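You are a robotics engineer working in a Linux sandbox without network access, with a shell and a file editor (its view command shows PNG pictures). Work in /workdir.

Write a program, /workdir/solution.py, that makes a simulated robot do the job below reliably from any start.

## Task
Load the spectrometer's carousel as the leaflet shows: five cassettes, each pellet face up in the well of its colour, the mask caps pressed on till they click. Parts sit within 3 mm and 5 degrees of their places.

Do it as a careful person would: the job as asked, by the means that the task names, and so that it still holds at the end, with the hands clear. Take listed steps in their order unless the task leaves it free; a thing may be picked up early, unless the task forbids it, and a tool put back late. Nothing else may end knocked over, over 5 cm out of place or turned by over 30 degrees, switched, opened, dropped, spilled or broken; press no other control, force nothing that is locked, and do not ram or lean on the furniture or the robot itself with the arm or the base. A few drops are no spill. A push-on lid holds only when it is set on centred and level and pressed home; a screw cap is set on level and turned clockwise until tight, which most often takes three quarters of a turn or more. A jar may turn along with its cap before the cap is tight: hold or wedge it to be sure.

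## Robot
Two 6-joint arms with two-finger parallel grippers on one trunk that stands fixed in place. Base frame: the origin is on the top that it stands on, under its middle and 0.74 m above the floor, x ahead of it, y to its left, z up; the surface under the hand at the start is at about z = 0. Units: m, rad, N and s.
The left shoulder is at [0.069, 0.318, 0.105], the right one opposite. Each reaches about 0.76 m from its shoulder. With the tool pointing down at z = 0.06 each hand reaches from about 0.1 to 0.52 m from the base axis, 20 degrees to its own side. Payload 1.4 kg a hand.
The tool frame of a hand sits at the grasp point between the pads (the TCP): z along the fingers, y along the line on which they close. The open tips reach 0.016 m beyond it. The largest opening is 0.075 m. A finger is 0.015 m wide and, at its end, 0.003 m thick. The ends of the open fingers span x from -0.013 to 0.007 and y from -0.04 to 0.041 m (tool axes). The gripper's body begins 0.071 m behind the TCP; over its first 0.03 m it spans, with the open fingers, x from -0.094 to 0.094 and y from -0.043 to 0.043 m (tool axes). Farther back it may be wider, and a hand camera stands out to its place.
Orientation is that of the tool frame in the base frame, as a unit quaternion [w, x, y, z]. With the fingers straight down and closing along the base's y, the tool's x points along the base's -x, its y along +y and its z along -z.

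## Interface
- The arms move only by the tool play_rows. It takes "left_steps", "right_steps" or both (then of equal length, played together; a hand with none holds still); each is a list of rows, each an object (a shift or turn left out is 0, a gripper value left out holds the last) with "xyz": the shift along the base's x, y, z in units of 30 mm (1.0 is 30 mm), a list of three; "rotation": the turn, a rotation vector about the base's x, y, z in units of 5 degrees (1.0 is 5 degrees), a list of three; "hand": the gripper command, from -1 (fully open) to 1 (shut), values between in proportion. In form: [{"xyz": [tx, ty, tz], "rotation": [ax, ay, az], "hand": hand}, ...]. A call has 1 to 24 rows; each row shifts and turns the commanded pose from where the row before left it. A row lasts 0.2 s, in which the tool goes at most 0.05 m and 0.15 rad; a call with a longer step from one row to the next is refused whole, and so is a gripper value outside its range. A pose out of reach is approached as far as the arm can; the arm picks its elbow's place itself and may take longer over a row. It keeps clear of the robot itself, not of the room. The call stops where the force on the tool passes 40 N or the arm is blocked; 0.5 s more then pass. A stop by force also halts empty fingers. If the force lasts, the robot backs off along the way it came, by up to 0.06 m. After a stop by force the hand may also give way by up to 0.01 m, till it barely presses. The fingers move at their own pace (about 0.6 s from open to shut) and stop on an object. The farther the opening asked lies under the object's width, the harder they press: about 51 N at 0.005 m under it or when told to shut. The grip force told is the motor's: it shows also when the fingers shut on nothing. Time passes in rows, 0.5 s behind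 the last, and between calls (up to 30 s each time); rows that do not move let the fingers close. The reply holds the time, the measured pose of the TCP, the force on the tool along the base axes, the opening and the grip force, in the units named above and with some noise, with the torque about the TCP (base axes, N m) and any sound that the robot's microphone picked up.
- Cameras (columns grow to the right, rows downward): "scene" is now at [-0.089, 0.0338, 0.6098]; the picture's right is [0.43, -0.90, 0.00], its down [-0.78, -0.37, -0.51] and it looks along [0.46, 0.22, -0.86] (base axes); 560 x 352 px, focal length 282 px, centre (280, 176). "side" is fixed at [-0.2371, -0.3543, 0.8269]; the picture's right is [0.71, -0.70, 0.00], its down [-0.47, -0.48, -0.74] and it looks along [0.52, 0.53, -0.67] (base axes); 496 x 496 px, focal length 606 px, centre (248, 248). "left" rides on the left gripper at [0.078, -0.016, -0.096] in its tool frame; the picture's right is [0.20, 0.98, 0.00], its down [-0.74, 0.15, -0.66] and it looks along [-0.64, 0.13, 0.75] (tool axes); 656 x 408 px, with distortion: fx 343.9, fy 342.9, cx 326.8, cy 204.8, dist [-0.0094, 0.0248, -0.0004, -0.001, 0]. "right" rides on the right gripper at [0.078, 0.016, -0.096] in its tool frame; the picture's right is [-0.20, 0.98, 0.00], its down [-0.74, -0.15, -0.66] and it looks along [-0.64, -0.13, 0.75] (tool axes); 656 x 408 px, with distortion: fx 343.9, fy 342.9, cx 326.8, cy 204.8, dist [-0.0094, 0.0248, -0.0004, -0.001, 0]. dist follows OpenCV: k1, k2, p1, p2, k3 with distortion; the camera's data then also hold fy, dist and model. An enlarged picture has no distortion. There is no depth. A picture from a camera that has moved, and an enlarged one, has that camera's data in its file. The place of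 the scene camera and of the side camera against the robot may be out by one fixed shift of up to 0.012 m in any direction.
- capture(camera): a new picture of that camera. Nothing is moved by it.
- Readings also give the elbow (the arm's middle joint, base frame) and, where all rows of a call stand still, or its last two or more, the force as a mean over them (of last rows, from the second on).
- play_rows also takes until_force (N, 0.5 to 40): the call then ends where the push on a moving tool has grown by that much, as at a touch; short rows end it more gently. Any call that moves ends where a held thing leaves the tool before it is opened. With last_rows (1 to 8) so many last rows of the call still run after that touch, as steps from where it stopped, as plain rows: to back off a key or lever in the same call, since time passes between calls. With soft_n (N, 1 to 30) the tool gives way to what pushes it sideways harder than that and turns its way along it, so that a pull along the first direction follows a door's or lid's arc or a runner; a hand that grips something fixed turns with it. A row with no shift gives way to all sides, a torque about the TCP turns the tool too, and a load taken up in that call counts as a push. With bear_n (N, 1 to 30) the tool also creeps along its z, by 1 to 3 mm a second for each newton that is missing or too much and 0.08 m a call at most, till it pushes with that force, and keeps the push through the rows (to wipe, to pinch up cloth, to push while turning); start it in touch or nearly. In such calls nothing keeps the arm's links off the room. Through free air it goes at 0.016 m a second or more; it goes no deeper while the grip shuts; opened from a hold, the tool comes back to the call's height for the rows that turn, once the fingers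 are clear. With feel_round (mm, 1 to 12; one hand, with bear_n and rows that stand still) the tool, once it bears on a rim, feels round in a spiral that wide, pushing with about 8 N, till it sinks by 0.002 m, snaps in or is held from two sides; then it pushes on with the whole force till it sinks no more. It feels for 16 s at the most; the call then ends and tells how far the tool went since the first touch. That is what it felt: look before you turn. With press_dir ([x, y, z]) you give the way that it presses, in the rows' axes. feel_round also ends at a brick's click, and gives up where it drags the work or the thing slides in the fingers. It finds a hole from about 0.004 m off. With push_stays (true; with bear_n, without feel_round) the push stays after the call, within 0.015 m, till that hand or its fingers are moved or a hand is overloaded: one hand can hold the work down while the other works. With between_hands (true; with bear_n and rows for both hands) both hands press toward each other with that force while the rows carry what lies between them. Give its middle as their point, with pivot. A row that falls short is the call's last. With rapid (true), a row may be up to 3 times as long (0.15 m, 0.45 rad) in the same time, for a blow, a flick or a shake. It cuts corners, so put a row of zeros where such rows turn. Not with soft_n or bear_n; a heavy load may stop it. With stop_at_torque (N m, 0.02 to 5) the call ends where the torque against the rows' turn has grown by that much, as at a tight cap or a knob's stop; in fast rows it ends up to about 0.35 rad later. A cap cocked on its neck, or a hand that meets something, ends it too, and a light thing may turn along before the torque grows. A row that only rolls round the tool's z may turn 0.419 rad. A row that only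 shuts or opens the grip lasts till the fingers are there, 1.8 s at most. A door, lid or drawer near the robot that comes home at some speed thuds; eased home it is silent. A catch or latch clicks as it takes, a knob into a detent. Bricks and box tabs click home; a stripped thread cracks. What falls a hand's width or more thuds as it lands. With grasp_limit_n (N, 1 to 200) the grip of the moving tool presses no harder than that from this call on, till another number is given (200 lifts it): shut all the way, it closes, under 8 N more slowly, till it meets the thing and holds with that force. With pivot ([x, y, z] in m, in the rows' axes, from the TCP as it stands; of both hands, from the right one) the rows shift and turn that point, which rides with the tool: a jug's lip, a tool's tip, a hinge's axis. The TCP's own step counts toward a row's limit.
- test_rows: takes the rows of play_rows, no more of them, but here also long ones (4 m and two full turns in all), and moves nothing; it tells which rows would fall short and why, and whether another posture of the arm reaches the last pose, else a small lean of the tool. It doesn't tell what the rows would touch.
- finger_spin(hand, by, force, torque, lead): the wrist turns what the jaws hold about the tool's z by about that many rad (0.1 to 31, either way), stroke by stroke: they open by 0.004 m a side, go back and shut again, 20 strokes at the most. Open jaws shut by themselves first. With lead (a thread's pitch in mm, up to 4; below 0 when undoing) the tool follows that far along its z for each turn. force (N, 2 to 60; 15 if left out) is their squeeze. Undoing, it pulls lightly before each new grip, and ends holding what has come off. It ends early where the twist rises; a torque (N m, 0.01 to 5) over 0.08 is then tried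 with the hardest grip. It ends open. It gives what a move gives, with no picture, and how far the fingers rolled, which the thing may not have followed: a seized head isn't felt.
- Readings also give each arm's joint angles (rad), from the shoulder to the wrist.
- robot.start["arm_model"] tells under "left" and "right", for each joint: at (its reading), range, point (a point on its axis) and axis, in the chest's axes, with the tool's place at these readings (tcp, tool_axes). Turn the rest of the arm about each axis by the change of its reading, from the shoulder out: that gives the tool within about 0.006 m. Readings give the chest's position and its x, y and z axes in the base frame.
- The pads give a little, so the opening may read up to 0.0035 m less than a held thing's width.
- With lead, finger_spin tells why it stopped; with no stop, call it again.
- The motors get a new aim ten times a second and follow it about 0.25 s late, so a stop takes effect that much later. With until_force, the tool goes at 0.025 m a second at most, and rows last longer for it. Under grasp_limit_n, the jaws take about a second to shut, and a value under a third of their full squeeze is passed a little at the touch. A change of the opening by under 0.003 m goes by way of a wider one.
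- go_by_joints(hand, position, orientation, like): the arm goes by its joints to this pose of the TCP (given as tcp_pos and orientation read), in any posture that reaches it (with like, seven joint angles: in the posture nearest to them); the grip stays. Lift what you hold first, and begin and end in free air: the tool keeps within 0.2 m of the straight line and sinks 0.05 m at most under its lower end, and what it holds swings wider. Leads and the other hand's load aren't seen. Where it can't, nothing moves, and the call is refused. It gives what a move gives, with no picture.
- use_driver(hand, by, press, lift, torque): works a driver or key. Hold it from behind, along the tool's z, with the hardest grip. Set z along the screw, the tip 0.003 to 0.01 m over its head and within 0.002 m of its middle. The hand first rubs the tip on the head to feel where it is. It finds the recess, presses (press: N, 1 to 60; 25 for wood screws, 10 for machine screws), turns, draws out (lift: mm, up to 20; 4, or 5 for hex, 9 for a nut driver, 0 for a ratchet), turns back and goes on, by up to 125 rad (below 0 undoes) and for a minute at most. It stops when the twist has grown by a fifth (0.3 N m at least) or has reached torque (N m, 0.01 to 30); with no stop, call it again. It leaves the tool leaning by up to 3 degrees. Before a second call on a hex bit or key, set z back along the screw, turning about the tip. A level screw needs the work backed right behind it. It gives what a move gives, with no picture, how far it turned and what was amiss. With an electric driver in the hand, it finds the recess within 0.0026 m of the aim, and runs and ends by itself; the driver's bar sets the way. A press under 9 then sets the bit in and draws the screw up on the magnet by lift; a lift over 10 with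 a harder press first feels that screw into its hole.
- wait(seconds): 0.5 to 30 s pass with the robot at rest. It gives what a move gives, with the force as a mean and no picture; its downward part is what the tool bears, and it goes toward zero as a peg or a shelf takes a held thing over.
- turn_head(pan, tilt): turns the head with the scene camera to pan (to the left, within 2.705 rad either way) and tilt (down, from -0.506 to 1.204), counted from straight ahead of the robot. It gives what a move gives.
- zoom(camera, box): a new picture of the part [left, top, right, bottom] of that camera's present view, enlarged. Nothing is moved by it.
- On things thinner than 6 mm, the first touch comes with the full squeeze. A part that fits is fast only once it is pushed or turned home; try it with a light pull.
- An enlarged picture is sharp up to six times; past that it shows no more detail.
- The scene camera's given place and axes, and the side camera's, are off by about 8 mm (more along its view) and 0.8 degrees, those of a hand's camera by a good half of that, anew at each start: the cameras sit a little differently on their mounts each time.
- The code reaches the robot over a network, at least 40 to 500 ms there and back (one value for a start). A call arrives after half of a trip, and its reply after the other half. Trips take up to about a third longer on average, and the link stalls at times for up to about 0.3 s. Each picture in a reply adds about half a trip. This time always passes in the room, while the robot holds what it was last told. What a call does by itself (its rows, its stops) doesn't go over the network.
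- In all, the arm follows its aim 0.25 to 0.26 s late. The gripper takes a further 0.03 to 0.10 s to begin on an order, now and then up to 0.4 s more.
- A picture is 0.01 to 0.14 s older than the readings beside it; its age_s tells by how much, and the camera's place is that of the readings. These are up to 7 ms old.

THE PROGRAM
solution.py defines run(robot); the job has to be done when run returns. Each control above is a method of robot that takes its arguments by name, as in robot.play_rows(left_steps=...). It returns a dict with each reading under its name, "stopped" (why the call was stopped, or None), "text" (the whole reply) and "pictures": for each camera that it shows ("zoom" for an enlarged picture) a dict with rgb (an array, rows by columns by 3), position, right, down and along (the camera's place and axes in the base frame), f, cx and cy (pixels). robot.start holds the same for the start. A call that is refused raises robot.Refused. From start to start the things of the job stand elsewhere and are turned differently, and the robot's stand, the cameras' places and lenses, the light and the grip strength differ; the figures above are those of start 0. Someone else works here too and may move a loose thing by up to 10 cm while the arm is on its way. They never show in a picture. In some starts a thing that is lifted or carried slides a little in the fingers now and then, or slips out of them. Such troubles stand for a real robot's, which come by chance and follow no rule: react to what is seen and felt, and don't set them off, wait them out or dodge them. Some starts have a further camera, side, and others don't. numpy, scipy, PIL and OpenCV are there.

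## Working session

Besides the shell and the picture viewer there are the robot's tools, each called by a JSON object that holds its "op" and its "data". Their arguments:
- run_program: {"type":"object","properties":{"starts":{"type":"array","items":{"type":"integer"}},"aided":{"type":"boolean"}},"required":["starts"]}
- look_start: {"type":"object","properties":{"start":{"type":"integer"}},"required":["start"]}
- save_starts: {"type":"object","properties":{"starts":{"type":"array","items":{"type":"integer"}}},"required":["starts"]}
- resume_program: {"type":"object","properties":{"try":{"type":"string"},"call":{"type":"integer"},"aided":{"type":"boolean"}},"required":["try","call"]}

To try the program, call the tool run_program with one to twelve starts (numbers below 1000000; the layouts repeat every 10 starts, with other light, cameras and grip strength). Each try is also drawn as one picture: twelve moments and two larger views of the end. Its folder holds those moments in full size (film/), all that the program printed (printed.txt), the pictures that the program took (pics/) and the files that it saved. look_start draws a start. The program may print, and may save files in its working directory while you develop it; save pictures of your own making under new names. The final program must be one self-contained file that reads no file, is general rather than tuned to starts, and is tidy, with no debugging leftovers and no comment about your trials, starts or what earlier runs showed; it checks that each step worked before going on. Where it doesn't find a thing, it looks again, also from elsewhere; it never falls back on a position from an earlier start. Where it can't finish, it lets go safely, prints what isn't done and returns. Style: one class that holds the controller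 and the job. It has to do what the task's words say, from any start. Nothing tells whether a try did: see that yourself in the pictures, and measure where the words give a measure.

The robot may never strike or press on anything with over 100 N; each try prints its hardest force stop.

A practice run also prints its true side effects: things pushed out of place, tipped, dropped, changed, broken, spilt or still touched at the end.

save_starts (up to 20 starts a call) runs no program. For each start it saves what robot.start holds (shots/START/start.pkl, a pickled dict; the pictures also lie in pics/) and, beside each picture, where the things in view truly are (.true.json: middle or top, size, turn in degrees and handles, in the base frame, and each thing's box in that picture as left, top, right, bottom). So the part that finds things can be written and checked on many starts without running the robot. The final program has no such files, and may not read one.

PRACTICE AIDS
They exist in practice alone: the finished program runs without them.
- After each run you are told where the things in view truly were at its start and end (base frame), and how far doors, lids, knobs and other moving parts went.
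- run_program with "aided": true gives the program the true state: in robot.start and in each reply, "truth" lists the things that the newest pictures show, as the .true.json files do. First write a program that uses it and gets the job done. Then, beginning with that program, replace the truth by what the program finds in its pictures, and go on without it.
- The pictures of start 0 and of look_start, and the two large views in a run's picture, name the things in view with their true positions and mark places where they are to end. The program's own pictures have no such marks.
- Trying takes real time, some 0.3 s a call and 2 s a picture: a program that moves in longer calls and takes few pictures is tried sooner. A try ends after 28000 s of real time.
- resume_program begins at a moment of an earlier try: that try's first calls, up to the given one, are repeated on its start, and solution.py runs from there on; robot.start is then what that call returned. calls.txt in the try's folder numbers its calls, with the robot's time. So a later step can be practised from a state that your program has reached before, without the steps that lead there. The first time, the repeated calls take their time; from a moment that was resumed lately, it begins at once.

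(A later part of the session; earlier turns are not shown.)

```bash
cd /workdir/dev/src; cat d_map.py
```

```text
    # ---------------------------------------------------------------- the map and its filter

    def foot(self, thing):
        return np.r_[self.state[thing.slot], thing.height]

    def top(self, thing):
        return self.foot(thing) + KINDS[thing.kind].height * thing.axis

    def ground(self, thing):
        """The point under a thing's middle on what it rests on."""
        x, y, _, low, _ = self.cylinder(thing)
        return np.array([x, y, low])

    @staticmethod
    def foot_over(kind, ground, axis):
        """Where a thing's foot is when it rests over a point with its axis so."""
        form = KINDS[kind]
        return ground + half_height(form, axis[2]) * UP - form.height / 2 * axis

    def set_down(self, thing, foot, spread, axis=UP):
        """Enters a thing in the map at a place that is known within a spread."""
        if thing.slot is None:
            thing.slot = slice(len(self.state), len(self.state) + 2)
            self.state, self.spread = np.pad(self.state, (0, 2)), np.pad(self.spread, (0, 2))
        self.state[thing.slot], thing.height, thing.axis, thing.perched = foot[:2], foot[2], axis, False
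        self.spread[thing.slot], self.spread[:, thing.slot] = 0, 0
        self.spread[thing.slot, thing.slot] = np.eye(2) * spread ** 2
        self.forget(thing)
        self.things.append(thing)

    def new_thing(self, fit, colour, foot, spread, axis):
        thing = Record(slot=None, kind=fit.kind, colour=colour, well=None, score=1, fit=fit, stack=[],
                       failures=0, jammed=False, fallen=fit.kind in self.tumbled)
        self.set_down(thing, foot, spread, axis)
        return thing

    def forget(self, thing):
        if thing in self.things:
            self.things.remove(thing)

    def loose(self, kind):
        return [thing for thing in self.things if thing.kind == kind and thing.well is None]

    def sensitivity(self, view, point, slot):
        """How a point's seeming place moves with the filter's state; with no slot it rides with the tool."""
        arm = point - view.eye
        rows = np.zeros((3, len(self.state)))
        block = rows[:, BLOCK[view.camera]]
        block[:] = np.cross(arm, view.turns).T - view.shifts.T
        if slot is None:
            block[:, :MOUNT_SHIFT.start] = block[:, MOUNT_TURN.stop:] = 0
        else:
            rows[:2, slot] = np.eye(2)
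        return rows

    def correct(self, view, expected, seen, spread, slot=None, trial=False):
        """Takes in where a point was seen, unless that is too far off; tells how far, in deviations."""
        rows = self.sensitivity(view, expected, slot)
        cross = self.spread @ rows.T
        weights = np.linalg.inv(1.005 * rows @ cross + spread)
        surprise = np.sqrt((seen - expected) @ weights @ (seen - expected))
        if surprise < GATE and not trial:
            self.state += cross @ weights @ (seen - expected)
            self.spread -= cross @ weights @ cross.T
            self.spread = (self.spread + self.spread.T) / 2
            self.place_view(view)
        return surprise

    def begin_view(self, view):
        """Renews the errors that change from pose to pose and works out what each does to the camera."""
        block = BLOCK[view.camera]
        drift = np.arange(72)[block][DRIFT if view.camera in SIDE else TILT]
        fresh = ARM_SPREAD[DRIFT] if view.camera in SIDE else SCENE_SPREAD[TILT]
        kept = 0.0
        if view.camera in SIDE and self.last_view[view.camera]:
            kept = 0.95 * np.exp(-norm(view.joints - self.last_view[view.camera].joints) / 0.5)
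        self.state[drift] *= kept
        self.spread[drift] *= kept
        self.spread[:, drift] *= kept
        self.spread[drift, drift] += (1 - kept ** 2) * fresh ** 2
        self.last_view[view.camera] = view
        self.place_view(view)
        nudged = [self.camera_pose(view, self.state[block] + nudge) for nudge in 1e-6 * np.eye(block.stop - block.start)]
        view.shifts = np.array([eye - view.eye for eye, _ in nudged]) / 1e-6
        view.turns = Rotation.from_matrix([axes @ view.axes.T for _, axes in nudged]).as_rotvec() / 1e-6

    def cylinder(self, thing, pose=None):
        """An upright cylinder (x, y, radius, foot, top) round a thing, where the map has it or at a pose."""
        form, (foot, axis) = KINDS[thing.kind], pose or (self.foot(thing), thing.axis)
        middle, half = foot + form.height / 2 * axis, half_height(form, axis[2])
        return (*middle[:2], np.hypot(form.radius, form.height / 2 * norm(axis[:2])), middle[2] - half, middle[2] + half)

    def fixtures(self):
        """Cylinders round the robot's pole, the columns and plates of its arms, and the carousel."""
        found = [(0, 0, 0.052, 0, 0.045), (0, 0, 0.044, 0.04, 0.075)]
        found += [(0.01 - 0.3 * z, 0, 0.027, z - 0.015, z + 0.015) for z in np.arange(0.06, 0.55, 0.03)]
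        for arm in SIDE:
            x, y, _ = self.base(arm)
            found.append((x, y, 0.045, 0, 0.135))
            found += [(x + dx, y + dy, 0.014, 0, 0.006) for dx in (-0.024, 0, 0.024) for dy in np.linspace(-0.088, 0.088, 10)]
        wells = self.loose("well")
        if len(wells) == 5:
            centre = self.carousel()
            found += [(*centre[:2], DISC_RADIUS, 0, 0.022), (*centre[:2], 0.02, 0, 0.032)]
            red = unit(next(self.foot(well) for well in wells if well.colour == "red") - centre)
            for corner in turn(2, np.pi / 4 + np.arange(4) * np.pi / 2) @ red:
                found += [(*(centre + far * corner)[:2], (0.136 - far) * 0.72, 0, 0.012) for far in (0.1, 0.116, 0.127)]
        return found

    def obstacles(self, spared=()):
        return self.fixtures() + [self.cylinder(thing) for thing in self.things if thing not in spared]

    def around(self, part, spared=()):
        """The obstacles near a part, without those that it stands in or on."""
        foot, form = self.ground(part), KINDS[part.kind]
        return [(x, y, radius, low, top) for x, y, radius, low, top in self.obstacles([part, *spared])
                if np.hypot(x - foot[0], y - foot[1]) > 0.012 or top > foot[2] + form.hold + 0.004]

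    def carousel(self):
        return np.mean([self.foot(well) for well in self.loose("well")], 0)

    def arm_cylinders(self, arm):
        centres, radii = self.body(arm, self.joints(arm))
        return [(x, y, radius, z - radius, z + radius) for (x, y, z), radius in zip(centres, radii) if radius > 0.015] + \
               [(x, y, 0.03, z - 0.02, z + 0.02) for x, y, z in centres[radii == 0][::6]]

    def screens(self, view):
        """Cylinders that may hide things from a camera, apart from the things themselves."""
        found = [cylinder for cylinder in self.fixtures() if cylinder[4] > 0.015]
        for arm in SIDE:
            if arm != view.camera:
                found += self.arm_cylinders(arm)
            if self.held[arm]:
                pose = self.held_pose(arm, view.joints if arm == view.camera else None)
                found.append(np.add(self.cylinder(self.held[arm].part, pose), (0, 0, 0.002, -0.001, 0.001)))
        return found

    def held_pose(self, arm, joints=None):
        place, axes = self.pose(arm, joints)
        return place + axes @ self.held[arm].foot, axes @ self.held[arm].axis

    def match(self, view, thing):
        """Looks for a thing where it is expected. Returns its fit, if any, and how much of it should show."""
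        form, foot, top = KINDS[thing.kind], self.foot(thing), self.top(thing)
        depth = self.project(view, top)[1]
        if not 0.04 < depth < view.focal[0] * form.radius / 6.5:
            return None, 0
        points, _, _, shown = self.outline(view, thing.kind, foot, thing.axis)
        screens = view.screens + [self.cylinder(other) for other in self.things if other is not thing]
        if shown.mean() < 0.25 or (share := np.mean(shown & ~self.shadowed(view, points, screens))) < 0.25:
            return None, 0
        rows = self.sensitivity(view, top, thing.slot)
        spread = rows @ self.spread @ rows.T + np.eye(3) * 0.0005 ** 2
        unsure = 3 * np.sqrt(np.linalg.eigvalsh(view.axes[:, :2].T @ spread @ view.axes[:, :2])[1])
        within = unsure * view.focal[0] / depth
        vague = within > 2.5 * self.step_for(view, thing.kind, foot)
        if vague and share < 0.45:
            return None, 0
        fits = [self.fit(view, thing.kind, foot, thing.axis, screens)]
        if vague:
            normal = unit(np.linalg.solve(spread, view.eye - top))
            axes = np.unique(turn(2, np.radians([-12, -6, 0, 6, 12])) @ thing.axis, axis=0)
            fits += self.search(view, thing.kind, axes, self.ground(thing), normal, within, screens, most=3)
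        fits = [fit for fit in fits if fit and fit.quality > (0.42 if share > 0.6 and thing.axis[2] > 0.5 else 0.55)
                and self.colour_of(view, fit, screens, thing.colour) == thing.colour]
        for fit in fits:
            fit.screens, top = screens, foot + form.height * resting(fit.axis)
            fit.surprise = self.correct(view, top, fit.top, fit.spread, thing.slot, trial=True)
        fits = [fit for fit in fits if fit.surprise < GATE]
        plain = unsure < form.radius and view.focal[0] * form.radius / depth > 10 and unit(view.eye - top)[2] > 0.45
        return min(fits, key=lambda fit: fit.surprise ** 2 - 20 * fit.quality, default=None), share * plain

    def trace(self, view, thing):
        """Matches a thing at its place or, failing that, as if it had been nudged."""
        fit, share = self.match(view, thing)
        if not fit and share > 0.5 and not thing.well:
            self.spread[thing.slot, thing.slot] += np.eye(2) * NUDGE ** 2
            fit, _ = self.match(view, thing)
            if not fit or fit.quality < 0.65:
                self.spread[thing.slot, thing.slot] -= np.eye(2) * NUDGE ** 2
                return None, share
        return fit, share

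    def observe(self, view, discover=()):
        """Corrects the map with a picture, drops what has gone and enters new things of the given kinds."""
        self.begin_view(view)
        view.seen, missed = [], []
        tracked = [thing for thing in self.things if not thing.perched and (not thing.well or thing is thing.well.stack[-1])]
        for thing in sorted(tracked, key=lambda thing: (thing.colour == "plain", norm(self.foot(thing) - view.eye))):
            self.spread[thing.slot, thing.slot] += np.eye(2) * (ROLLING * norm(thing.axis[:2])) ** 2
            fit, share = self.trace(view, thing)
            if fit:
                thing.score, thing.fit, thing.axis = min(thing.score + 1, 4), fit, resting(fit.axis)
                self.correct(view, self.top(thing), fit.top, fit.spread, thing.slot)
                view.seen.append(thing)
            elif share > 0.5 and not thing.stack:
                missed.append((thing, share))
        for thing, share in missed:
            face = self.circle(self.top(thing), KINDS[thing.kind].face, thing.axis)
            if not thing.well:
                thing.score -= 4 if self.sample(view, view.table, face).sum() > 27 and thing.kind != "well" else share > 0.85
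            elif thing.kind == "pellet" and self.tinted(self.sample(view, view.tone, face), "support").sum() > 30:
                thing.score = 0
            if thing.score <= 0 and view.seen:
                self.lose(thing)
        for kind in discover:
            self.discover(view, kind)
        self.map_table(view, bool(discover) and view.focus is None)

    def unseat(self, part):
        if part.well:
            part.well.stack.remove(part)
            part.well = None
            self.tumbled.add(part.kind)

    def lose(self, thing):
        self.unseat(thing)
        self.forget(thing)
        self.suspect(self.foot(thing))

    def suspect(self, place, radius=0.12):
        """Has the table round a place searched again before the job goes on."""
        self.doubt += np.exp(-(norm((GROUND - place)[..., :2]) / radius) ** 2)
        self.search_until = max(self.search_until, self.searches + 3)

    def on_carousel(self, point):
        return len(self.loose("well")) == 5 and norm((point - self.carousel())[:2]) < DISC_RADIUS

    def strays(self, view, kind):
        """The places where patches of a part's size and colour, which nothing known accounts for, would lie."""
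        form = KINDS[kind]
        mask = np.uint8(~view.table & (view.covered == 0) & (kind == "pellet" or self.tinted(view.tone, kind)))
        known = [self.cylinder(thing) for thing in self.things if thing.kind == kind]
        for x, y, radius, low, top in known if kind in ("support", "cap") else self.obstacles() + view.screens:
            pixels, depth = self.project(view, np.vstack([self.circle(np.array([x, y, z]), radius) for z in (low, top)]))
            if depth.min() > 0.02:
                cv2.fillConvexPoly(mask, cv2.convexHull(np.int32(pixels)), 0)
        *_, boxes, middles = cv2.connectedComponentsWithStats(cv2.morphologyEx(mask, cv2.MORPH_OPEN, np.ones((5, 5))))
        for area, pixel in zip(boxes[1:, 4], middles[1:]):
            ray = view.axes @ np.r_[(pixel - view.centre) / view.focal, 1]
            depth = (view.eye[2] - form.radius) / max(-ray[2], 1e-6)
            ground = view.eye + depth * ray - form.radius * UP
            share = area * (depth / view.focal[0]) ** 2 / (form.radius * (2 * form.height + form.radius))
            if 0.25 < share < 2.2 and self.inland[self.cell(ground)] < -0.02:
                yield ground, 0.01 * view.focal[0] / depth

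    def sightings(self, view, kind, ground):
        """What a picture shows of a kind at the height of some ground; a part that has fallen may lie any way up."""
        fits = self.search(view, kind, [UP], ground)
        if kind in self.fallen_kinds():
            for place, within in self.strays(view, kind):
                if view.camera in SIDE:
                    fits += self.search(view, kind, LYING, place, within=within, most=3)
                else:
                    self.suspect(place, 0.03)
            if view.camera in SIDE:
                fits += self.search(view, kind, [-UP], ground)
        fits = (self.refit(view, fit, fallen=kind in self.tumbled) for fit in fits
                if fit.quality >= 0.5 and fit.shown >= 0.35 + 0.25 * abs(fit.axis[2]))
        return sorted(filter(None, fits), key=lambda fit: -fit.quality)

    def credible(self, view, fit):
        """Whether a fit is good enough for a new thing; the odder its pose, the more is asked of it."""
        spare = fit.quality - (0.63 if fit.kind == "pellet" else 0.54)
        held = [self.cylinder(hold.part, self.held_pose(arm)) for arm, hold in self.held.items() if hold]
        if self.shadowed(view, fit.top[None], held).any():
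            return False
        if fit.axis[2] < 0.5 and (spare < 0.08 or self.inland[self.cell((fit.foot + fit.top) / 2)] > -0.02):
            return False
        return spare > 0 and (fit.kind == "well" or abs(fit.axis[2]) < 0.5 or self.table_around(view, fit) > 0.25)

    def discover(self, view, kind):
        form, ground = KINDS[kind], (kind == "well") * KINDS["well"].seat * UP
        for fit in self.sightings(view, kind, ground):
            colour, axis = self.colour_of(view, fit), resting(fit.axis)
            if not colour or not self.credible(view, fit):
                continue
            level = self.foot_over(kind, ground, axis)[2] + form.height * axis[2]
            top = view.eye + (fit.top - view.eye) * (view.eye[2] - level) / (view.eye - fit.top)[2]
            middle = top - form.height / 2 * axis
            rivals = [thing for thing in self.things if thing.kind == kind and thing.colour == colour != "plain"
                      or norm((self.ground(thing) - middle)[:2]) < 0.8 * (form.radius + KINDS[thing.kind].radius)]
            if any(thing.well or thing.stack or thing.score > 1 or thing.fit.quality > fit.quality - 0.05
                   for thing in rivals):
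                continue
            thing, fit.screens = self.new_thing(fit, colour, top - form.height * axis, 0.1, axis), ()
            if self.correct(view, self.top(thing), fit.top, fit.spread, thing.slot) >= GATE:
                rivals = [thing]
            view.seen.append(thing)
            for rival in rivals:
                self.forget(rival)

    def perch(self, kind, middles, axes, cylinders):
        """For each of many poses, the height at which a part's middle is when it has come down on some cylinders."""
        form, (x, y, radius, _, top) = KINDS[kind], np.float32(cylinders).T
        rim, along = self.circle(0, form.radius, axes[:, None])[:, ::4], form.height / 2 * axes[:, None]
        shell = np.hstack([share * rim + end * along for share, end in ((1, -1), (1, 0), (1, 1), (0.5, -1), (0.5, 1))])
        east, north = np.float32(np.moveaxis(middles[:, None, :2] + shell[..., :2], -1, 0)[..., None])
        return ((top * ((east - x) ** 2 + (north - y) ** 2 < radius ** 2)).max(-1) - shell[..., 2]).max(-1)

    def tinted_in(self, views, kind, points, screens):
        """Which points have a kind's colour in most of the pictures that show them."""
        votes = np.zeros(len(points))
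        for view in views:
            shown = self.open_at(view, self.project(view, points)[0]) & ~self.shadowed(view, points, screens)
            tint = cv2.blur(np.float32((kind == "pellet" or self.tinted(view.tone, kind)) & ~view.table), (9, 9))
            votes[shown] += np.where(self.sample(view, tint, points[shown]) > 0.4, 1, -1)
        return votes > 0

    def rummage(self, views, kind):
        """The middles and axes, the best first, with which a part on or against the carousel fits several pictures.

        Random poses are laid on what is known to be there; the best of them are varied, less and less.
        """
        form, centre, random = KINDS[kind], self.carousel(), np.random.default_rng(self.searches)
        solid = [(*where, top) for *where, top in self.obstacles() if norm(where[:2] - centre[:2]) < 0.18 and top < 0.09]
        seats = [self.foot(well)[:2] for well in self.loose("well") if len(well.stack) == ORDER.index(kind)]
        hollow = [(*where, min(top, form.seat) if any(norm(where[:2] - seat) < 0.01 for seat in seats) else top)
                  for *where, top in solid]

        def merit(middles, axes, blur):
            middles[:, 2] = middles[:, 2].clip(self.perch(kind, middles, axes, hollow) - 0.008,
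                                               self.perch(kind, middles, axes, solid) + 0.002)
            return sum(self.agreement(view, kind, middles - form.height / 2 * axes, axes,
                                      min(8, blur * self.step_for(view, kind, centre + 0.03 * UP))) for view in views)

        middles = centre + random.uniform(-1, 1, (200000, 3)) * (HEAP_RADIUS, HEAP_RADIUS, 0.05) + 0.03 * UP
        middles = middles[norm((middles - centre)[:, :2]) < HEAP_RADIUS]
        middles = np.resize(middles[self.tinted_in(views, kind, middles, solid)], (20000, 3))
        axes = unit(random.normal(size=middles.shape))
        for blur, kept, stray in ((2, 500, 0.003), (2, 400, 0.002), (1, 250, 0.002), (1, 200, 0.0013),
                                  (1, 100, 0.001), (1, 50, 0.0005), (1, 6, 0.0)):
            order = np.argsort(-np.concatenate([merit(middles[k:k + 500], axes[k:k + 500], blur)
                                                for k in range(0, len(axes), 500)]))
            niches = np.rint(np.c_[middles / 0.012, axes * 2.5 * (stray > 0.001)][order])
            best = order[np.sort(np.unique(niches, axis=0, return_index=True)[1])[:kept]]
            brood = np.tile(best, 4000 // kept if stray else 1)
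            changes = random.normal(size=(2, len(brood), 3)) * stray * (np.arange(len(brood)) >= len(best))[:, None]
            middles, axes = middles[brood] + changes[0], unit(axes[brood] + changes[1] / form.radius)
            axes[len(best)::7] *= -1
        return zip(middles, axes)

    def discover_perched(self, views, kind):
        """Enters a part that lies anyhow on or against the carousel, if the pictures agree on it."""
        form, screens = KINDS[kind], [self.cylinder(thing) for thing in self.things]
        for middle, axis in self.rummage(views, kind):
            if kind == "pellet" and sum(self.face_votes(view, middle, axis, view.screens + screens) for view in views) < 0:
                axis = -axis
            foot, colour = middle - form.height / 2 * axis, self.spare_colours(middle)[0] if kind == "pellet" else "plain"
            fits = [(self.fit(view, kind, foot, axis, view.screens + screens), view) for view in views]
            fits = [fit for fit, view in fits if fit and norm((fit.foot + fit.top) / 2 - middle) < 0.006
                    and self.colour_of(view, fit, view.screens + screens, colour) == colour]
            if sum(fit.shown * (fit.quality - 0.45) for fit in fits) > 0.15 and len(fits) > 1:
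                self.new_thing(fits[0], colour, foot, 0.002, axis).perched = True
                return

    def map_table(self, view, searched):
        """Notes where the picture shows bare table, and lowers the doubt wherever it was searched."""
        pixels, depth = self.project(view, GROUND)
        cells = np.nonzero((depth > 0.05) & (depth < view.focal[0] / 450) & self.open_at(view, pixels, 8))
        table = cv2.morphologyEx(np.uint8(view.table), cv2.MORPH_OPEN, np.ones((9, 9), np.uint8))
        bare = self.sample(view, table, GROUND[cells]) > 0
        hidden = self.shadowed(view, GROUND[cells], view.screens + [self.cylinder(thing) for thing in self.things])
        self.votes[cells] = np.clip(self.votes[cells] + np.where(bare, 1, -0.6 * ~hidden), -2, 3)
        self.bare[cells] = self.votes[cells] > 0
        if searched:
            self.doubt[cells] *= np.where(bare, 0.02, np.where(hidden, 0.9, 0.2))
        unknown = cv2.morphologyEx(np.uint8(~self.bare & ~self.taken() & ~self.near_base()), cv2.MORPH_OPEN,
                                   cv2.getStructuringElement(cv2.MORPH_ELLIPSE, (9, 9)))
        self.table = np.zeros_like(unknown)
        cv2.fillConvexPoly(self.table, cv2.convexHull(cv2.findNonZero(np.uint8(self.bare))), 1)
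        self.inland, self.off_table = depth_in(unknown), depth_in(unknown > self.table)

    def taken(self):
        """The cells that known things stand on."""
        mask = np.zeros(self.bare.shape, np.uint8)
        for x, y, radius, foot, _ in self.obstacles():
            if foot < 0.03:
                cv2.circle(mask, [int(at) for at in self.cell(np.array([x, y]))[::-1]], int(radius / CELL), 1, -1)
        return mask > 0

    def near_base(self):
        return np.minimum(*(self.polar(arm, GROUND)[1] for arm in SIDE)) < 0.23

    @staticmethod
    def cell(points):
        at = np.clip(np.rint((points[..., :2] - GROUND[0, 0, :2]) / CELL), 0, np.array(GROUND.shape[:2]) - 1)
        return tuple(np.moveaxis(at.astype(int), -1, 0))

    def find_fingertips(self, views):
        """Ties the hand's camera to its fingertips, which stay dark in every picture."""
        view, dark = views[-1], np.max([view.tone[..., 2] for view in views], 0) < -0.75
        place, axes = self.pose(view.camera, view.joints)
        for side in (-1, 1):
            tip = place + axes @ (FINGERTIP * (1, side, 1))
            pixel, depth = self.project(view, tip)
            left, top = np.int32(pixel) - 40
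            count, labels, boxes, _ = cv2.connectedComponentsWithStats(np.uint8(dark[top:top + 90, left:left + 80]))
            fingers = [k for k in range(1, count) if boxes[k, 1] > 0 and boxes[k, 1] + boxes[k, 3] == 90]
            if fingers:
                rows, columns = np.nonzero(labels == max(fingers, key=lambda k: boxes[k, 4]))
                end = rows < rows.min() + 4
                found = np.array([left + columns[end].mean(), top + rows[end].mean() - 1.5])
                ray = view.axes @ np.r_[(found - view.centre) / view.focal, 1]
                self.correct(view, tip, view.eye + depth * ray, np.eye(3) * 0.0004 ** 2 + np.outer(ray, ray))

    def picture(self, camera, box=None):
        reply = self.robot.zoom(camera=camera, box=box) if box else self.robot.capture(camera=camera)
        return self.view_of(camera, reply["pictures"]["zoom" if box else camera])

    def look(self, camera, discover=(), box=None, focus=None):
        """Takes a picture into the map; with a focus, new things are sought only round that point."""
        view = self.picture(camera, box)
        view.focus = focus
        self.observe(view, discover)
        return view
```

```bash
cd /workdir/dev/src; cat e_motion.py f_plan.py
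```

```text
    # ---------------------------------------------------------------- moving

    @staticmethod
    def steps_between(path):
        """The tool's shifts and turns from each posture to the next."""
        places, axes = forward(np.asarray(path))
        turns = Rotation.from_matrix(axes[1:] @ axes[:-1].transpose(0, 2, 1)).as_rotvec()
        return np.diff(places[:, -1], axis=0), turns

    def rows_for(self, path):
        return [{"xyz": (shift / 0.03).tolist(), "rotation": (np.degrees(rotation) / 5).tolist()}
                for shift, rotation in zip(*self.steps_between(path))]

    def send(self, arm, commands, opening=None):
        """Plays a path of joint commands; raises RuntimeError where the arm doesn't get through."""
        path = [self.command[arm]]
        for command in commands:
            shifts, turns = self.steps_between(np.linspace(path[-1], command, 9))
            count = 1 + int(8 * max(norm(shifts).max() / 0.044, norm(turns).max() / 0.135))
            path += list(np.linspace(path[-1], command, count + 1)[1:])
        rows = self.rows_for(path)
        if opening is not None:
            rows[0]["hand"] = float(1 - 2 * min(opening, WIDEST) / WIDEST)
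        for start in range(0, len(rows), 24):
            self.reading = self.robot.play_rows(**{arm + "_steps": rows[start:start + 24]})
            self.snapped |= "snap" in self.reading["text"] or "click" in self.reading["text"]
            trouble = self.reading["stopped"] or ("out of reach" in self.reading["text"] and "it fell short")
            if trouble:
                self.take_up(arm)
                raise RuntimeError(f"the {arm} arm stopped: {trouble}")
        self.command[arm] = path[-1]

    def take_up(self, arm):
        """Makes the commanded pose known: the present one, or one a little above it."""
        self.command[arm] = self.joints(arm)
        for lift in (0.0, 0.03, 0.1):
            joints = np.clip(self.joints(arm) - lift * SHOULDER, LOWER, UPPER)
            places, axes = forward(joints)
            sign = -SIDE[arm]
            like = [sign * joints[0], joints[1], 0.0, *joints[2:4], sign * joints[4] + np.pi / 2, sign * joints[5]]
            try:
                self.reading = self.robot.go_by_joints(
                    hand=arm, position=(FOOT[arm] + places[-1]).tolist(), like=[float(angle) for angle in like],
                    orientation=np.roll(Rotation.from_matrix(axes).as_quat(), 1).tolist())
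            except self.robot.Refused:
                continue
            self.reading, self.command[arm] = self.robot.wait(seconds=0.5), joints
            break

    def follow(self, arm, path, push=None, learn=False):
        """Takes the joints along a path, leading each by its friction, and leaves them unloaded.

        With push, a force at the fingertips is kept up on the way. With learn, the friction is
        corrected by what each joint falls short.
        """
        joints, way, commands = self.joints(arm), np.zeros(6, int), []
        far, rest = abs(path[-1] - joints).max() > 0.03, self.command[arm] if push is None else joints
        for goal in path:
            moving = abs(goal - joints) > 0.0012
            way, joints = np.where(moving, np.sign(goal - joints), way).astype(int), np.where(moving, goal, joints)
            lag = LAG + LAG_PER_LOAD * abs(weight(joints)) + self.extra_lag[arm][way, range(6)]
            load = 0 if push is None else push @ self.jacobian(arm, joints, PAD) / STIFFNESS
            rest = np.where(way != 0, joints, rest)
            commands.append(rest + way * lag + load)
        self.send(arm, commands + commands[-1:] * (1 + far) + [rest + load])
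        if learn:
            short = np.clip(way * (joints - self.joints(arm)), -0.008, 0.008)
            self.extra_lag[arm][way, range(6)] = np.clip(self.extra_lag[arm][way, range(6)] + 0.5 * short,
                                                         -0.6 * LAG, 0.02)

    def grip(self, arm, opening):
        self.send(arm, [self.command[arm]], opening)
        return self.reading[arm + "_opening"]

    def hindrance(self, arm, path):
        """What the robot says where it would be in its own way on a path; None where it wouldn't."""
        picked = [path[k] for k in np.unique(np.linspace(0, len(path) - 1, 24).astype(int))]
        reply = self.robot.test_rows(**{arm + "_steps": self.rows_for([self.command[arm], *picked])})
        return reply["text"] if "hand would fall short" in reply["text"] else None

    def eased(self, corners):
        """Postures along a path with corners, a row apart, spaced for a gentle start and end."""
        fine = np.vstack([np.linspace(start, end, 16) for start, end in zip(corners, corners[1:])])
        shifts, turns = self.steps_between(fine)
        rows = np.r_[0, np.cumsum(np.maximum(norm(shifts) / 0.036, norm(turns) / 0.105) + 1e-9)]
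        counts = np.arange(1, int(rows[-1]) + 4)
        times = np.cumsum(np.minimum(1, np.minimum(counts / 2, counts[::-1] / 3)))
        return np.array([np.interp(times / times[-1] * rows[-1], rows, joint) for joint in fine.T]).T

    def raised(self, arm, joints, heights):
        """Postures with the tool higher by these heights: straight up, or else by the shoulder alone."""
        place, axes = self.pose(arm, joints)
        reach, heights = self.polar(arm, place)[1], np.reshape(heights, (-1, 1))
        straight = self.solve(arm, place + heights * UP, np.tile(axes, (len(heights), 1, 1)))
        if reach < 0.5 and np.isfinite(straight).all():
            return straight
        return joints - SHOULDER * heights / max(reach - 0.02, 0.1)

    def headroom(self, arm, joints, floor=CRUISE):
        """How far the hand, with what it holds, has to rise to be above a height."""
        centres, radii = self.body(arm, joints)
        return floor - (centres[:-5, 2] - radii[:-5]).min()

    def uncramped(self, arm, path):
        """The beginning of a path, as far as the robot's own parts leave room for it."""
        room = self.room(arm, path, self.reading[arm + "_opening"])
        return path[np.minimum.accumulate(room) > min(0.008, room[0] - 0.004)]

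    def ascent(self, arm, joints, floor=CRUISE):
        """Postures that lift the hand over a height, and higher on a stretched arm, which wavers."""
        height = max(0.0, self.headroom(arm, joints, floor + np.interp(joints[2], (0.6, 1.0), (0.025, 0))))
        return self.uncramped(arm, self.raised(arm, joints, np.r_[0, min(0.003, height), np.linspace(0, height, 6)[1:]]))

    def rise(self, arm, floor=CRUISE):
        path = self.ascent(arm, self.joints(arm), floor)
        if abs(path[-1] - path[0]).max() > 0.005:
            self.follow(arm, path[1:])

    def settle(self, arm, point, target, tolerance, ahead=0.0):
        """Brings a point of the tool to a target with the shoulder and the wrist.

        The tolerance is one length, or one for each of the base's axes. With ahead, only the wrist
        moves: it aims so that lowering the shoulder by about that angle will bring the point there.
        Returns the angle that is then left.
        """
        for leniency in (1, 1, 1, 1, 1.3, 1.6, 2, 2.5, 3, np.inf):
            joints = self.joints(arm) + ahead * SHOULDER
            place, axes = self.pose(arm, joints)
            jacobian, step = self.jacobian(arm, joints, point)[:, (1, 3, 4)], np.zeros(6)
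            step[[1, 3, 4]] = np.linalg.solve(jacobian.T @ jacobian + 0.04 ** 2 * np.eye(3),
                                              jacobian.T @ (target - place - axes @ point))
            if ahead:
                ahead, step[1] = ahead + step[1], 0
            if norm(jacobian @ step[[1, 3, 4]] / tolerance) < leniency:
                return ahead
            self.follow(arm, [self.joints(arm) + step], learn=True)

    # ---------------------------------------------------------------- planning

    @staticmethod
    def clearance(centres, radii, cylinders):
        """For each posture, the least distance between its balls and some upright cylinders."""
        cylinders = np.array(cylinders)
        near = (cylinders[:, :2] + cylinders[:, 2:3] > centres[..., :2].min((0, 1)) - 0.1).all(1)
        near &= (cylinders[:, :2] - cylinders[:, 2:3] < centres[..., :2].max((0, 1)) + 0.1).all(1)
        x, y, radius, foot, top = np.float32(cylinders[near]).T
        east, north, high = np.float32(np.moveaxis(centres, -1, 0)[..., None])
        apart = np.maximum(np.hypot(east - x, north - y) - radius, np.maximum(foot - high, high - top))
        return (apart.min(-1, initial=1) - radii - 0.003 * (radii > 0)).min(-1)

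    @staticmethod
    def room(arm, joints, opening):
        """For each posture, how far the arm keeps from the robot's own parts, as the robot's guard reckons it."""
        balls = GUARDED + np.outer(np.arange(len(GUARDED)) < 2, (0, opening / 2, 0, 0))
        balls = np.vstack([balls, balls * (1, -1, 1, 1), (0.082, -0.018 * SIDE[arm], -0.117, 0.024)])
        places, axes = forward(joints)
        places = places + FOOT[arm]
        hand = places[:, -1:] + balls[:, :3] @ np.swapaxes(axes, -1, -2)
        centres = np.hstack([hand, places[:, 4:5], np.linspace(places[:, 2], places[:, 1], 5, axis=1)])
        radii = np.r_[balls[:, 3], 0.042, 0.048, [0.033] * 4]
        gaps = [from_rod(centres, start, end) - radii - radius for start, end, radius in OWN_PARTS]
        return np.hstack([*gaps, from_rod(hand, places[:, :1], places[:, 1:2]) - balls[:, 3] - 0.037]).min(1)

    def gaps(self, arm, joints, opening, cylinders, laden=True):
        """For each posture: the gap to known things, to ground never seen bare, and the lowest height.

        What stands unknown on the table is taken to taper upward; beyond its edges there may be walls.
        """
        centres, radii = self.body(arm, joints, opening, laden)
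        centres, radii = centres[:, :-2], radii[:-2]
        room = self.room(arm, joints, opening) - self.guard_margin
        known = np.minimum(self.clearance(centres, radii, cylinders), room / 2)
        cells = self.cell(centres)
        unknown = (np.minimum(centres[..., 2] / 6 - self.inland[cells], -0.01 - self.off_table[cells]) - radii).min(-1)
        return known, unknown, (centres[..., 2] - radii - 0.003 * (radii > 0)).min(-1)

    def risks(self, arm, joints, opening, cylinders):
        """What speaks against each of some postures at a part; infinite where one can't be taken."""
        costs, valid = np.full(len(joints), np.inf), joints[:, 2] >= self.least_elbow
        if valid.any():
            joints = joints[valid]
            known, unknown, lowest = self.gaps(arm, joints, opening, cylinders, laden=False)
            cost = 5 * np.exp(-known / 0.004) + 40 * np.clip(0.02 - unknown, 0, 0.1)
            cost += np.exp(-np.minimum(joints - LOWER, UPPER - joints) / 0.1).sum(-1)
            cost += 30 * np.maximum(0, 1 - joints[:, 2]) ** 2
            for other, shunned in self.shunned:
                cost += 5 * (other == arm) * np.exp(-(norm(joints - shunned) / 0.3) ** 2)
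            costs[valid] = np.where((known > 0.0005) & (lowest > 0.001), cost, np.inf)
        return costs

    @staticmethod
    def hold_at(part, lean, tip=0.0):
        """Where a part's foot and axis lie in the frame of a tool that grips it at a lean.

        The part is tipped from upright by an angle, toward the heading of the tool.
        """
        form, up, axis = KINDS[part.kind], attitude(0, lean).T @ UP, attitude(0, lean + tip).T @ UP
        across = np.interp(lean, (-0.6, 0.35, 1.0), (-0.007, -0.003, 0.002))
        corner = min((x - across) * up[0] for x in (-0.01, 0.005))
        depth = form.height / 2 - form.hold if abs(np.cos(tip)) > 0.95 else 0.005
        return held_as(part, np.array([across, 0, PAD[2]]) + (depth + corner) * up - form.height / 2 * axis, axis)

    def stance(self, arm, hold, ground, cylinders, tip=0.0, headings=HEADINGS):
        """The best posture and opening for a hand whose part rests over a point at a tip, or None."""
        form, found = KINDS[hold.part.kind], []
        axes = attitude(self.polar(arm, ground)[0] + headings, hold.lean - tip)
        middle = ground + half_height(form, np.cos(tip)) * UP
        joints = self.solve(arm, middle - axes @ (hold.foot + form.height / 2 * hold.axis), axes)
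        for margin, extra in ((0.007, 0), (0.0035, 1.5)):
            opening = 2 * (form.radius + margin)
            costs = self.risks(arm, joints, opening, cylinders) + 0.7 * headings ** 2 + extra
            if np.isfinite(costs.min()):
                found.append(Record(arm=arm, hold=hold, opening=opening, cost=costs.min(), stroke=None,
                                    joints=joints[costs.argmin()], axis=axes[costs.argmin()] @ hold.axis))
        return cheapest(found)

    @staticmethod
    def landings(hold):
        """The tips at which a held part can be let go, the best first.

        Each tells how many quarter turns from upright the part will then come to rest.
        """
        form, found = KINDS[hold.part.kind], []
        brinks = np.pi / 2 + np.array([-1, 1]) * np.arctan2(form.height / 2, form.radius)
        for tip in (0.0, np.pi / 2, -np.pi / 2, np.pi, *wrapped(hold.lean - LEANS)):
            if LEANS[0] - 0.05 < wrapped(hold.lean - tip) < LEANS[-1] + 0.05 and abs(abs(tip) - brinks).min() > 0.24:
                turns = (abs(tip) > brinks).sum()
                fall = abs(abs(tip) - turns * np.pi / 2)
                found.append(Record(tip=tip, turns=turns, fall=fall, cost=12 * turns + 8 * fall))
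        return sorted(found, key=lambda landing: landing.cost)

    def grasps(self, arm, part, ground, axis, cylinders, leans=LEANS):
        """The best stance at each lean for gripping a part that rests over a point, with its axis so."""
        ways, found = [(np.pi * (axis[2] < 0), HEADINGS)], []
        if norm(axis[:2]) > 0.15:
            headings = np.array([0, -0.05, 0.05, -0.1, 0.1]) * (1 + 0.5 * part.perched) / norm(axis[:2])
            headings += np.arctan2(axis[1], axis[0]) - self.polar(arm, ground)[0]
            ways = [(np.arccos(axis[2]), wrapped(headings)), (-np.arccos(axis[2]), wrapped(headings + np.pi))]
        for (tip, headings), lean in product(ways, leans):
            if grasp := self.stance(arm, self.hold_at(part, lean, tip), ground, cylinders, tip, headings):
                grasp.cost += 3 * (lean - 0.33) ** 2 if axis[2] == 1 else self.landings(grasp.hold)[0].cost
                found.append(grasp)
        return found

    def main_arm(self):
        return min(SIDE, key=lambda arm: self.polar(arm, self.carousel())[1])

    def placing(self, hold, well):
        foot = np.r_[self.foot(well)[:2], KINDS[hold.part.kind].seat]
        return self.stance(self.main_arm(), hold, foot, self.obstacles([well, hold.part, *well.stack]))

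    def plan(self, part, well=None, spared=()):
        """The cheapest way to take up a part: for a well, for setting it aside, or failing that to drag it."""
        main, cylinders, upright = self.main_arm(), self.around(part, spared), part.axis[2] == 1
        placings = [self.placing(self.hold_at(part, lean), well) for lean in LEANS if well and upright]
        placings = {placing.hold.lean: placing.cost for placing in placings if placing}
        detour = 4 + min((cost + 3 * (lean - 0.33) ** 2 for lean, cost in placings.items()), default=0)
        plans = [grasp for arm in SIDE for grasp in self.grasps(arm, part, self.ground(part), part.axis, cylinders)]
        for grasp in plans:
            lean = grasp.hold.lean
            direct = placings.get(lean, np.inf) + 30 * max(0, lean - 0.55, 0.1 - lean)
            grasp.hold.aside = grasp.arm != main or direct > detour
            grasp.cost += detour + 2 * (grasp.arm != main) if grasp.hold.aside else direct
        if self.ground(part)[2] < 0.005 and all(grasp.cost > (25 if upright else 50) for grasp in plans):
            plans += [self.plan_drag(arm, part, cylinders) for arm in SIDE]
        return cheapest(plans)

    def awkwardness(self, arm, points):
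        """How far points lie out of an arm's easy reach, or too near to the robot and the carousel."""
        x, y, radius, foot, top = np.array(self.fixtures()).T[..., None]
        lacking = np.where(top > 0.04, 0.12, 0.03) + radius - np.hypot(points[:, 0] - x, points[:, 1] - y)
        return np.maximum(0, self.polar(arm, points)[1] - 0.58) + (lacking * (foot < 0.2)).max(0).clip(0)

    def plan_drag(self, arm, part, cylinders):
        """A stroke with the shut fingers on a part's top that draws it to a better place, or None.

        It holds best where the fingers reach past the far rim and bear on it with their sloping side.
        A part that rolls goes half as far as the fingers, so they begin well beyond it.
        """
        form, (*middle, girth, _, height) = KINDS[part.kind], self.cylinder(part)
        top, plans = np.array([*middle, height]), []
        bearing, reach = self.polar(arm, top)
        length = 0.04 if reach < 0.58 else np.clip(reach - 0.6, 0.02, 0.04)
        ways = -turn(2, bearing + np.radians(np.arange(0, 360, 20)))[..., 0]
        gains = (self.awkwardness(arm, top[None]) - self.awkwardness(arm, top + length * ways)) / length
        x, y, radius, foot, _ = np.array(cylinders).T[..., None]
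        headings = np.arange(-0.6, 0.61, 0.1) if reach > 0.58 else np.arange(-3, 3.1, 0.25)
        leans = np.arange(0.95, 1.41, 0.05) if reach > 0.58 else np.arange(0.3, 1.3, 0.15)
        axes = np.array([attitude(bearing + heading, lean, roll)
                         for heading, lean, roll in product(headings, leans, (-np.pi / 2, np.pi / 2))])
        for way, gain in zip(ways[gains > 0.6], gains[gains > 0.6]):
            lane = top + np.linspace(0.3, 1, 4)[:, None] * length * way
            if ((np.hypot(lane[:, 0] - x, lane[:, 1] - y) < radius + girth + 0.002) & (foot < 0.03)).any():
                continue
            wedged = (abs(np.arccos(-axes[:, 2, 2]) - 1.05) < 0.11) & (unit(axes[:, :2, 2]) @ way[:2] < -0.93)
            strokes = [(behind, form.drag, axes) for behind in (0.01, 0.005, 0.0, -0.005, -0.01)]
            if wedged.any() and abs(part.axis[2]) > 0.5:
                strokes.append((form.edges[0, 0, 0] + 0.007, 3.0, axes[wedged]))
            if abs(part.axis[2]) < 0.5 and abs(part.axis @ way) < 0.7:
                flat = (-axes[:, 2, 2] < np.cos(0.9)) & (unit(axes[:, :2, 2]) @ way[:2] < -0.8)
                strokes += [(length / 2 + spare, 1.0, axes[flat]) for spare in (0.01, 0.005) if flat.any()]
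            for behind, force, tools in strokes:
                tips = top - behind * way + np.outer((0, length), way)
                ends = [self.solve(arm, tip - tools @ PAD, tools) for tip in tips]
                costs = sum(self.risks(arm, joints, 0, cylinders) for joints in ends) / 2
                costs += 28 - 3 * gain - 300 * behind + 4 * (1 + tools[:, 2, 2]) + 25 * (part.axis[2] < 0.5)
                if np.isfinite(costs.min()):
                    plans.append(Record(arm=arm, hold=Record(part=part), opening=0, cost=costs.min(),
                                        joints=ends[0][costs.argmin()], stroke=length * way, force=force))
        return cheapest(plans)

    def plan_clearing(self, part, depth=2):
        """A plan for a neighbour that keeps the hand from a part, or None."""
        others = [thing for kind in ORDER for thing in self.loose(kind) if thing is not part]
        others = sorted(others, key=lambda thing: norm(self.foot(thing) - self.foot(part)))[:6]
        others = [thing for thing in others if norm(self.foot(thing) - self.foot(part)) < 0.2]
        if not self.plan(part, spared=others):
            return None
        blockers = [thing for thing in others if self.plan(part, spared=[thing])] or others
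        plan = cheapest(self.plan(thing) for thing in blockers)
        if not plan and depth > 1:
            plan = cheapest(self.plan_clearing(thing, depth - 1) for thing in blockers[:3])
        return plan

    def free_spots(self, arm):
        """Places on the table with room round them, each with what speaks against it, the best first."""
        room = CELL * cv2.distanceTransform(np.uint8(self.bare & ~self.taken()), cv2.DIST_L2, 5)
        costs = 40 * np.maximum(0, 0.075 - room) + 1.5 * norm(GROUND - self.pose(arm)[0])
        costs += 10 * np.maximum(0, abs(self.polar(self.main_arm(), GROUND)[1] - 0.38) - 0.12)
        costs += norm(GROUND - self.carousel())
        costs[(room < KINDS[self.held[arm].part.kind].radius + 0.008) | (self.polar(arm, GROUND)[1] > 0.7)] = np.inf
        spots = []
        while len(spots) < 60 and np.isfinite(costs.min()):
            spots.append((GROUND.reshape(-1, 3)[costs.argmin()], costs.min()))
            costs[norm(GROUND - spots[-1][0]) < 0.04] = np.inf
        return spots

    def plan_landing(self, arm, landing, spot, cost):
        """A stance that lets the held part go at a spot where the main arm takes it easily, or None."""
        hold, cylinders = self.held[arm], self.obstacles()
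        headings = np.radians([-100, -80, 80, 100]) if landing.turns == 1 else HEADINGS
        stance = any_plan(self.stance(arm, hold, spot + drop * UP, cylinders, landing.tip, headings)
                          for drop in (0, 0.006)[:1 + (landing.tip != 0)])
        if not stance:
            return None
        stance.axis = (UP, unit(stance.axis * (1, 1, 0)), -UP)[landing.turns]
        leans = LEANS if landing.turns else (0.2, 0.4)
        again = cheapest(self.grasps(self.main_arm(), hold.part, spot, stance.axis, cylinders, leans))
        if again:
            stance.cost, stance.spot, stance.fall = stance.cost + again.cost + cost, spot, landing.fall
        return again and stance

    def plan_aside(self, arm):
        """A stance that sets the held part on free table, as nearly upright as the hand can, or None."""
        spots = self.free_spots(arm)
        return any_plan(cheapest(islice(filter(None, (self.plan_landing(arm, landing, *spot) for spot in spots)), 8))
                        for landing in self.landings(self.held[arm]))

    def way_out(self, arm, joints, opening):
        """A posture beside a cramped one, from which the arm folds most freely."""
        place, axes = self.pose(arm, joints)
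        shifts = [far * way + up * UP for far, way, up in
                  product((0.05, 0.1), turn(2, np.arange(8) * np.pi / 4)[..., 0], (0.0, 0.04))]
        postures = self.solve(arm, place + shifts, np.tile(axes, (len(shifts), 1, 1)))

        def gap(posture):
            path = np.vstack([np.linspace(joints, posture, 6)[2:], np.linspace(posture, folded(posture), 12)])
            return min(0.01, self.gaps(arm, path, opening, self.obstacles())[0].min())

        return max([joints, *postures[np.isfinite(postures).all(-1)]], key=gap)

    def routes(self, arm, goal, opening):
        """Paths of postures to a goal that keep clear of the things, by way of higher or more folded ones."""
        cylinders, ends = self.obstacles(), [self.joints(arm), goal]
        for cramped in (False, True):
            start, end = (self.way_out(arm, joints, opening) if cramped else joints for joints in ends)
            options = [[], [np.r_[end[0], start[1:]]], [np.r_[start[0], end[1:]]]]
            pairs = [[self.raised(arm, joints, height)[0] for joints in (start, end)] for height in (0.02, 0.04, 0.08)]
            pairs += [[folded(joints, share) for joints in (start, end)] for share in (0.3, 0.6, 1.0)]
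            options += [option for pair in pairs for option in (pair[:1], pair[1:], pair)]
            plans = []
            for option in options:
                path = self.eased([ends[0], start, *option, end, goal])
                fine = np.vstack([*ends, path, (path[1:] + path[:-1]) / 2])
                known, unknown, lowest = self.gaps(arm, fine, opening, cylinders)
                if known.min() > min(0.003, *(known[:2] - 0.001)) and (abs(fine.clip(LOWER, UPPER) - fine) < 0.04).all():
                    cost = 0.1 * len(path) + 10 * np.exp(-known / 0.006).mean() + 10 * np.exp(-known.min() / 0.006)
                    cost += 200 * np.clip(0.02 - unknown, 0, 0.1).mean() + 100 * np.clip(0.02 - unknown, 0, 0.1).max()
                    plans.append(Record(path=path, cost=cost + 300 * max(0, CRUISE - 0.008 - lowest.min())))
            yield from (plan.path for plan in sorted(plans, key=lambda plan: plan.cost)[:3])

    def make_room(self, arm, postures):
        """Folds the other arm and swings it to where it keeps clear of some postures of this one."""
        other = next(other for other in SIDE if other != arm)
        centres, radii = self.body(arm, np.array(postures))
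        now = self.joints(other)

        def gap(joints):
            balls, sizes = self.body(other, joints)
            return (norm(centres[:, radii > 0, None] - balls[::3]) - radii[radii > 0, None] - sizes[::3]).min()

        if abs(now - FOLDED)[1:].max() > 0.1 or gap(now) < 0.05:
            swings = SIDE[other] * np.arange(-0.4, 2.3, 0.2)
            swing = max(swings, key=lambda swing: min(gap(FOLDED + swing * SWING), 0.09) - 0.005 * abs(swing - now[0]))
            self.travel(other, FOLDED + swing * SWING, alone=True)

    def travel(self, arm, goal, opening=None, onward=(), alone=False):
        """Takes an arm to a posture through free air, if it can also go onward from there; a held part stays held."""
        if opening is not None and not self.held[arm] and abs(opening - self.reading[arm + "_opening"]) > 0.002:
            self.grip(arm, opening)
        if abs(goal - self.joints(arm)).max() < 0.01:
            return None
        trouble = f"the {arm} arm has no free way"
        for path in self.routes(arm, goal, self.reading[arm + "_opening"]):
            if not alone:
                self.make_room(arm, [*path, *onward])
            if not (trouble := self.hindrance(arm, [*path, *onward])):
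                self.follow(arm, path)
                return self.take_up(arm)
        raise RuntimeError(trouble)
```

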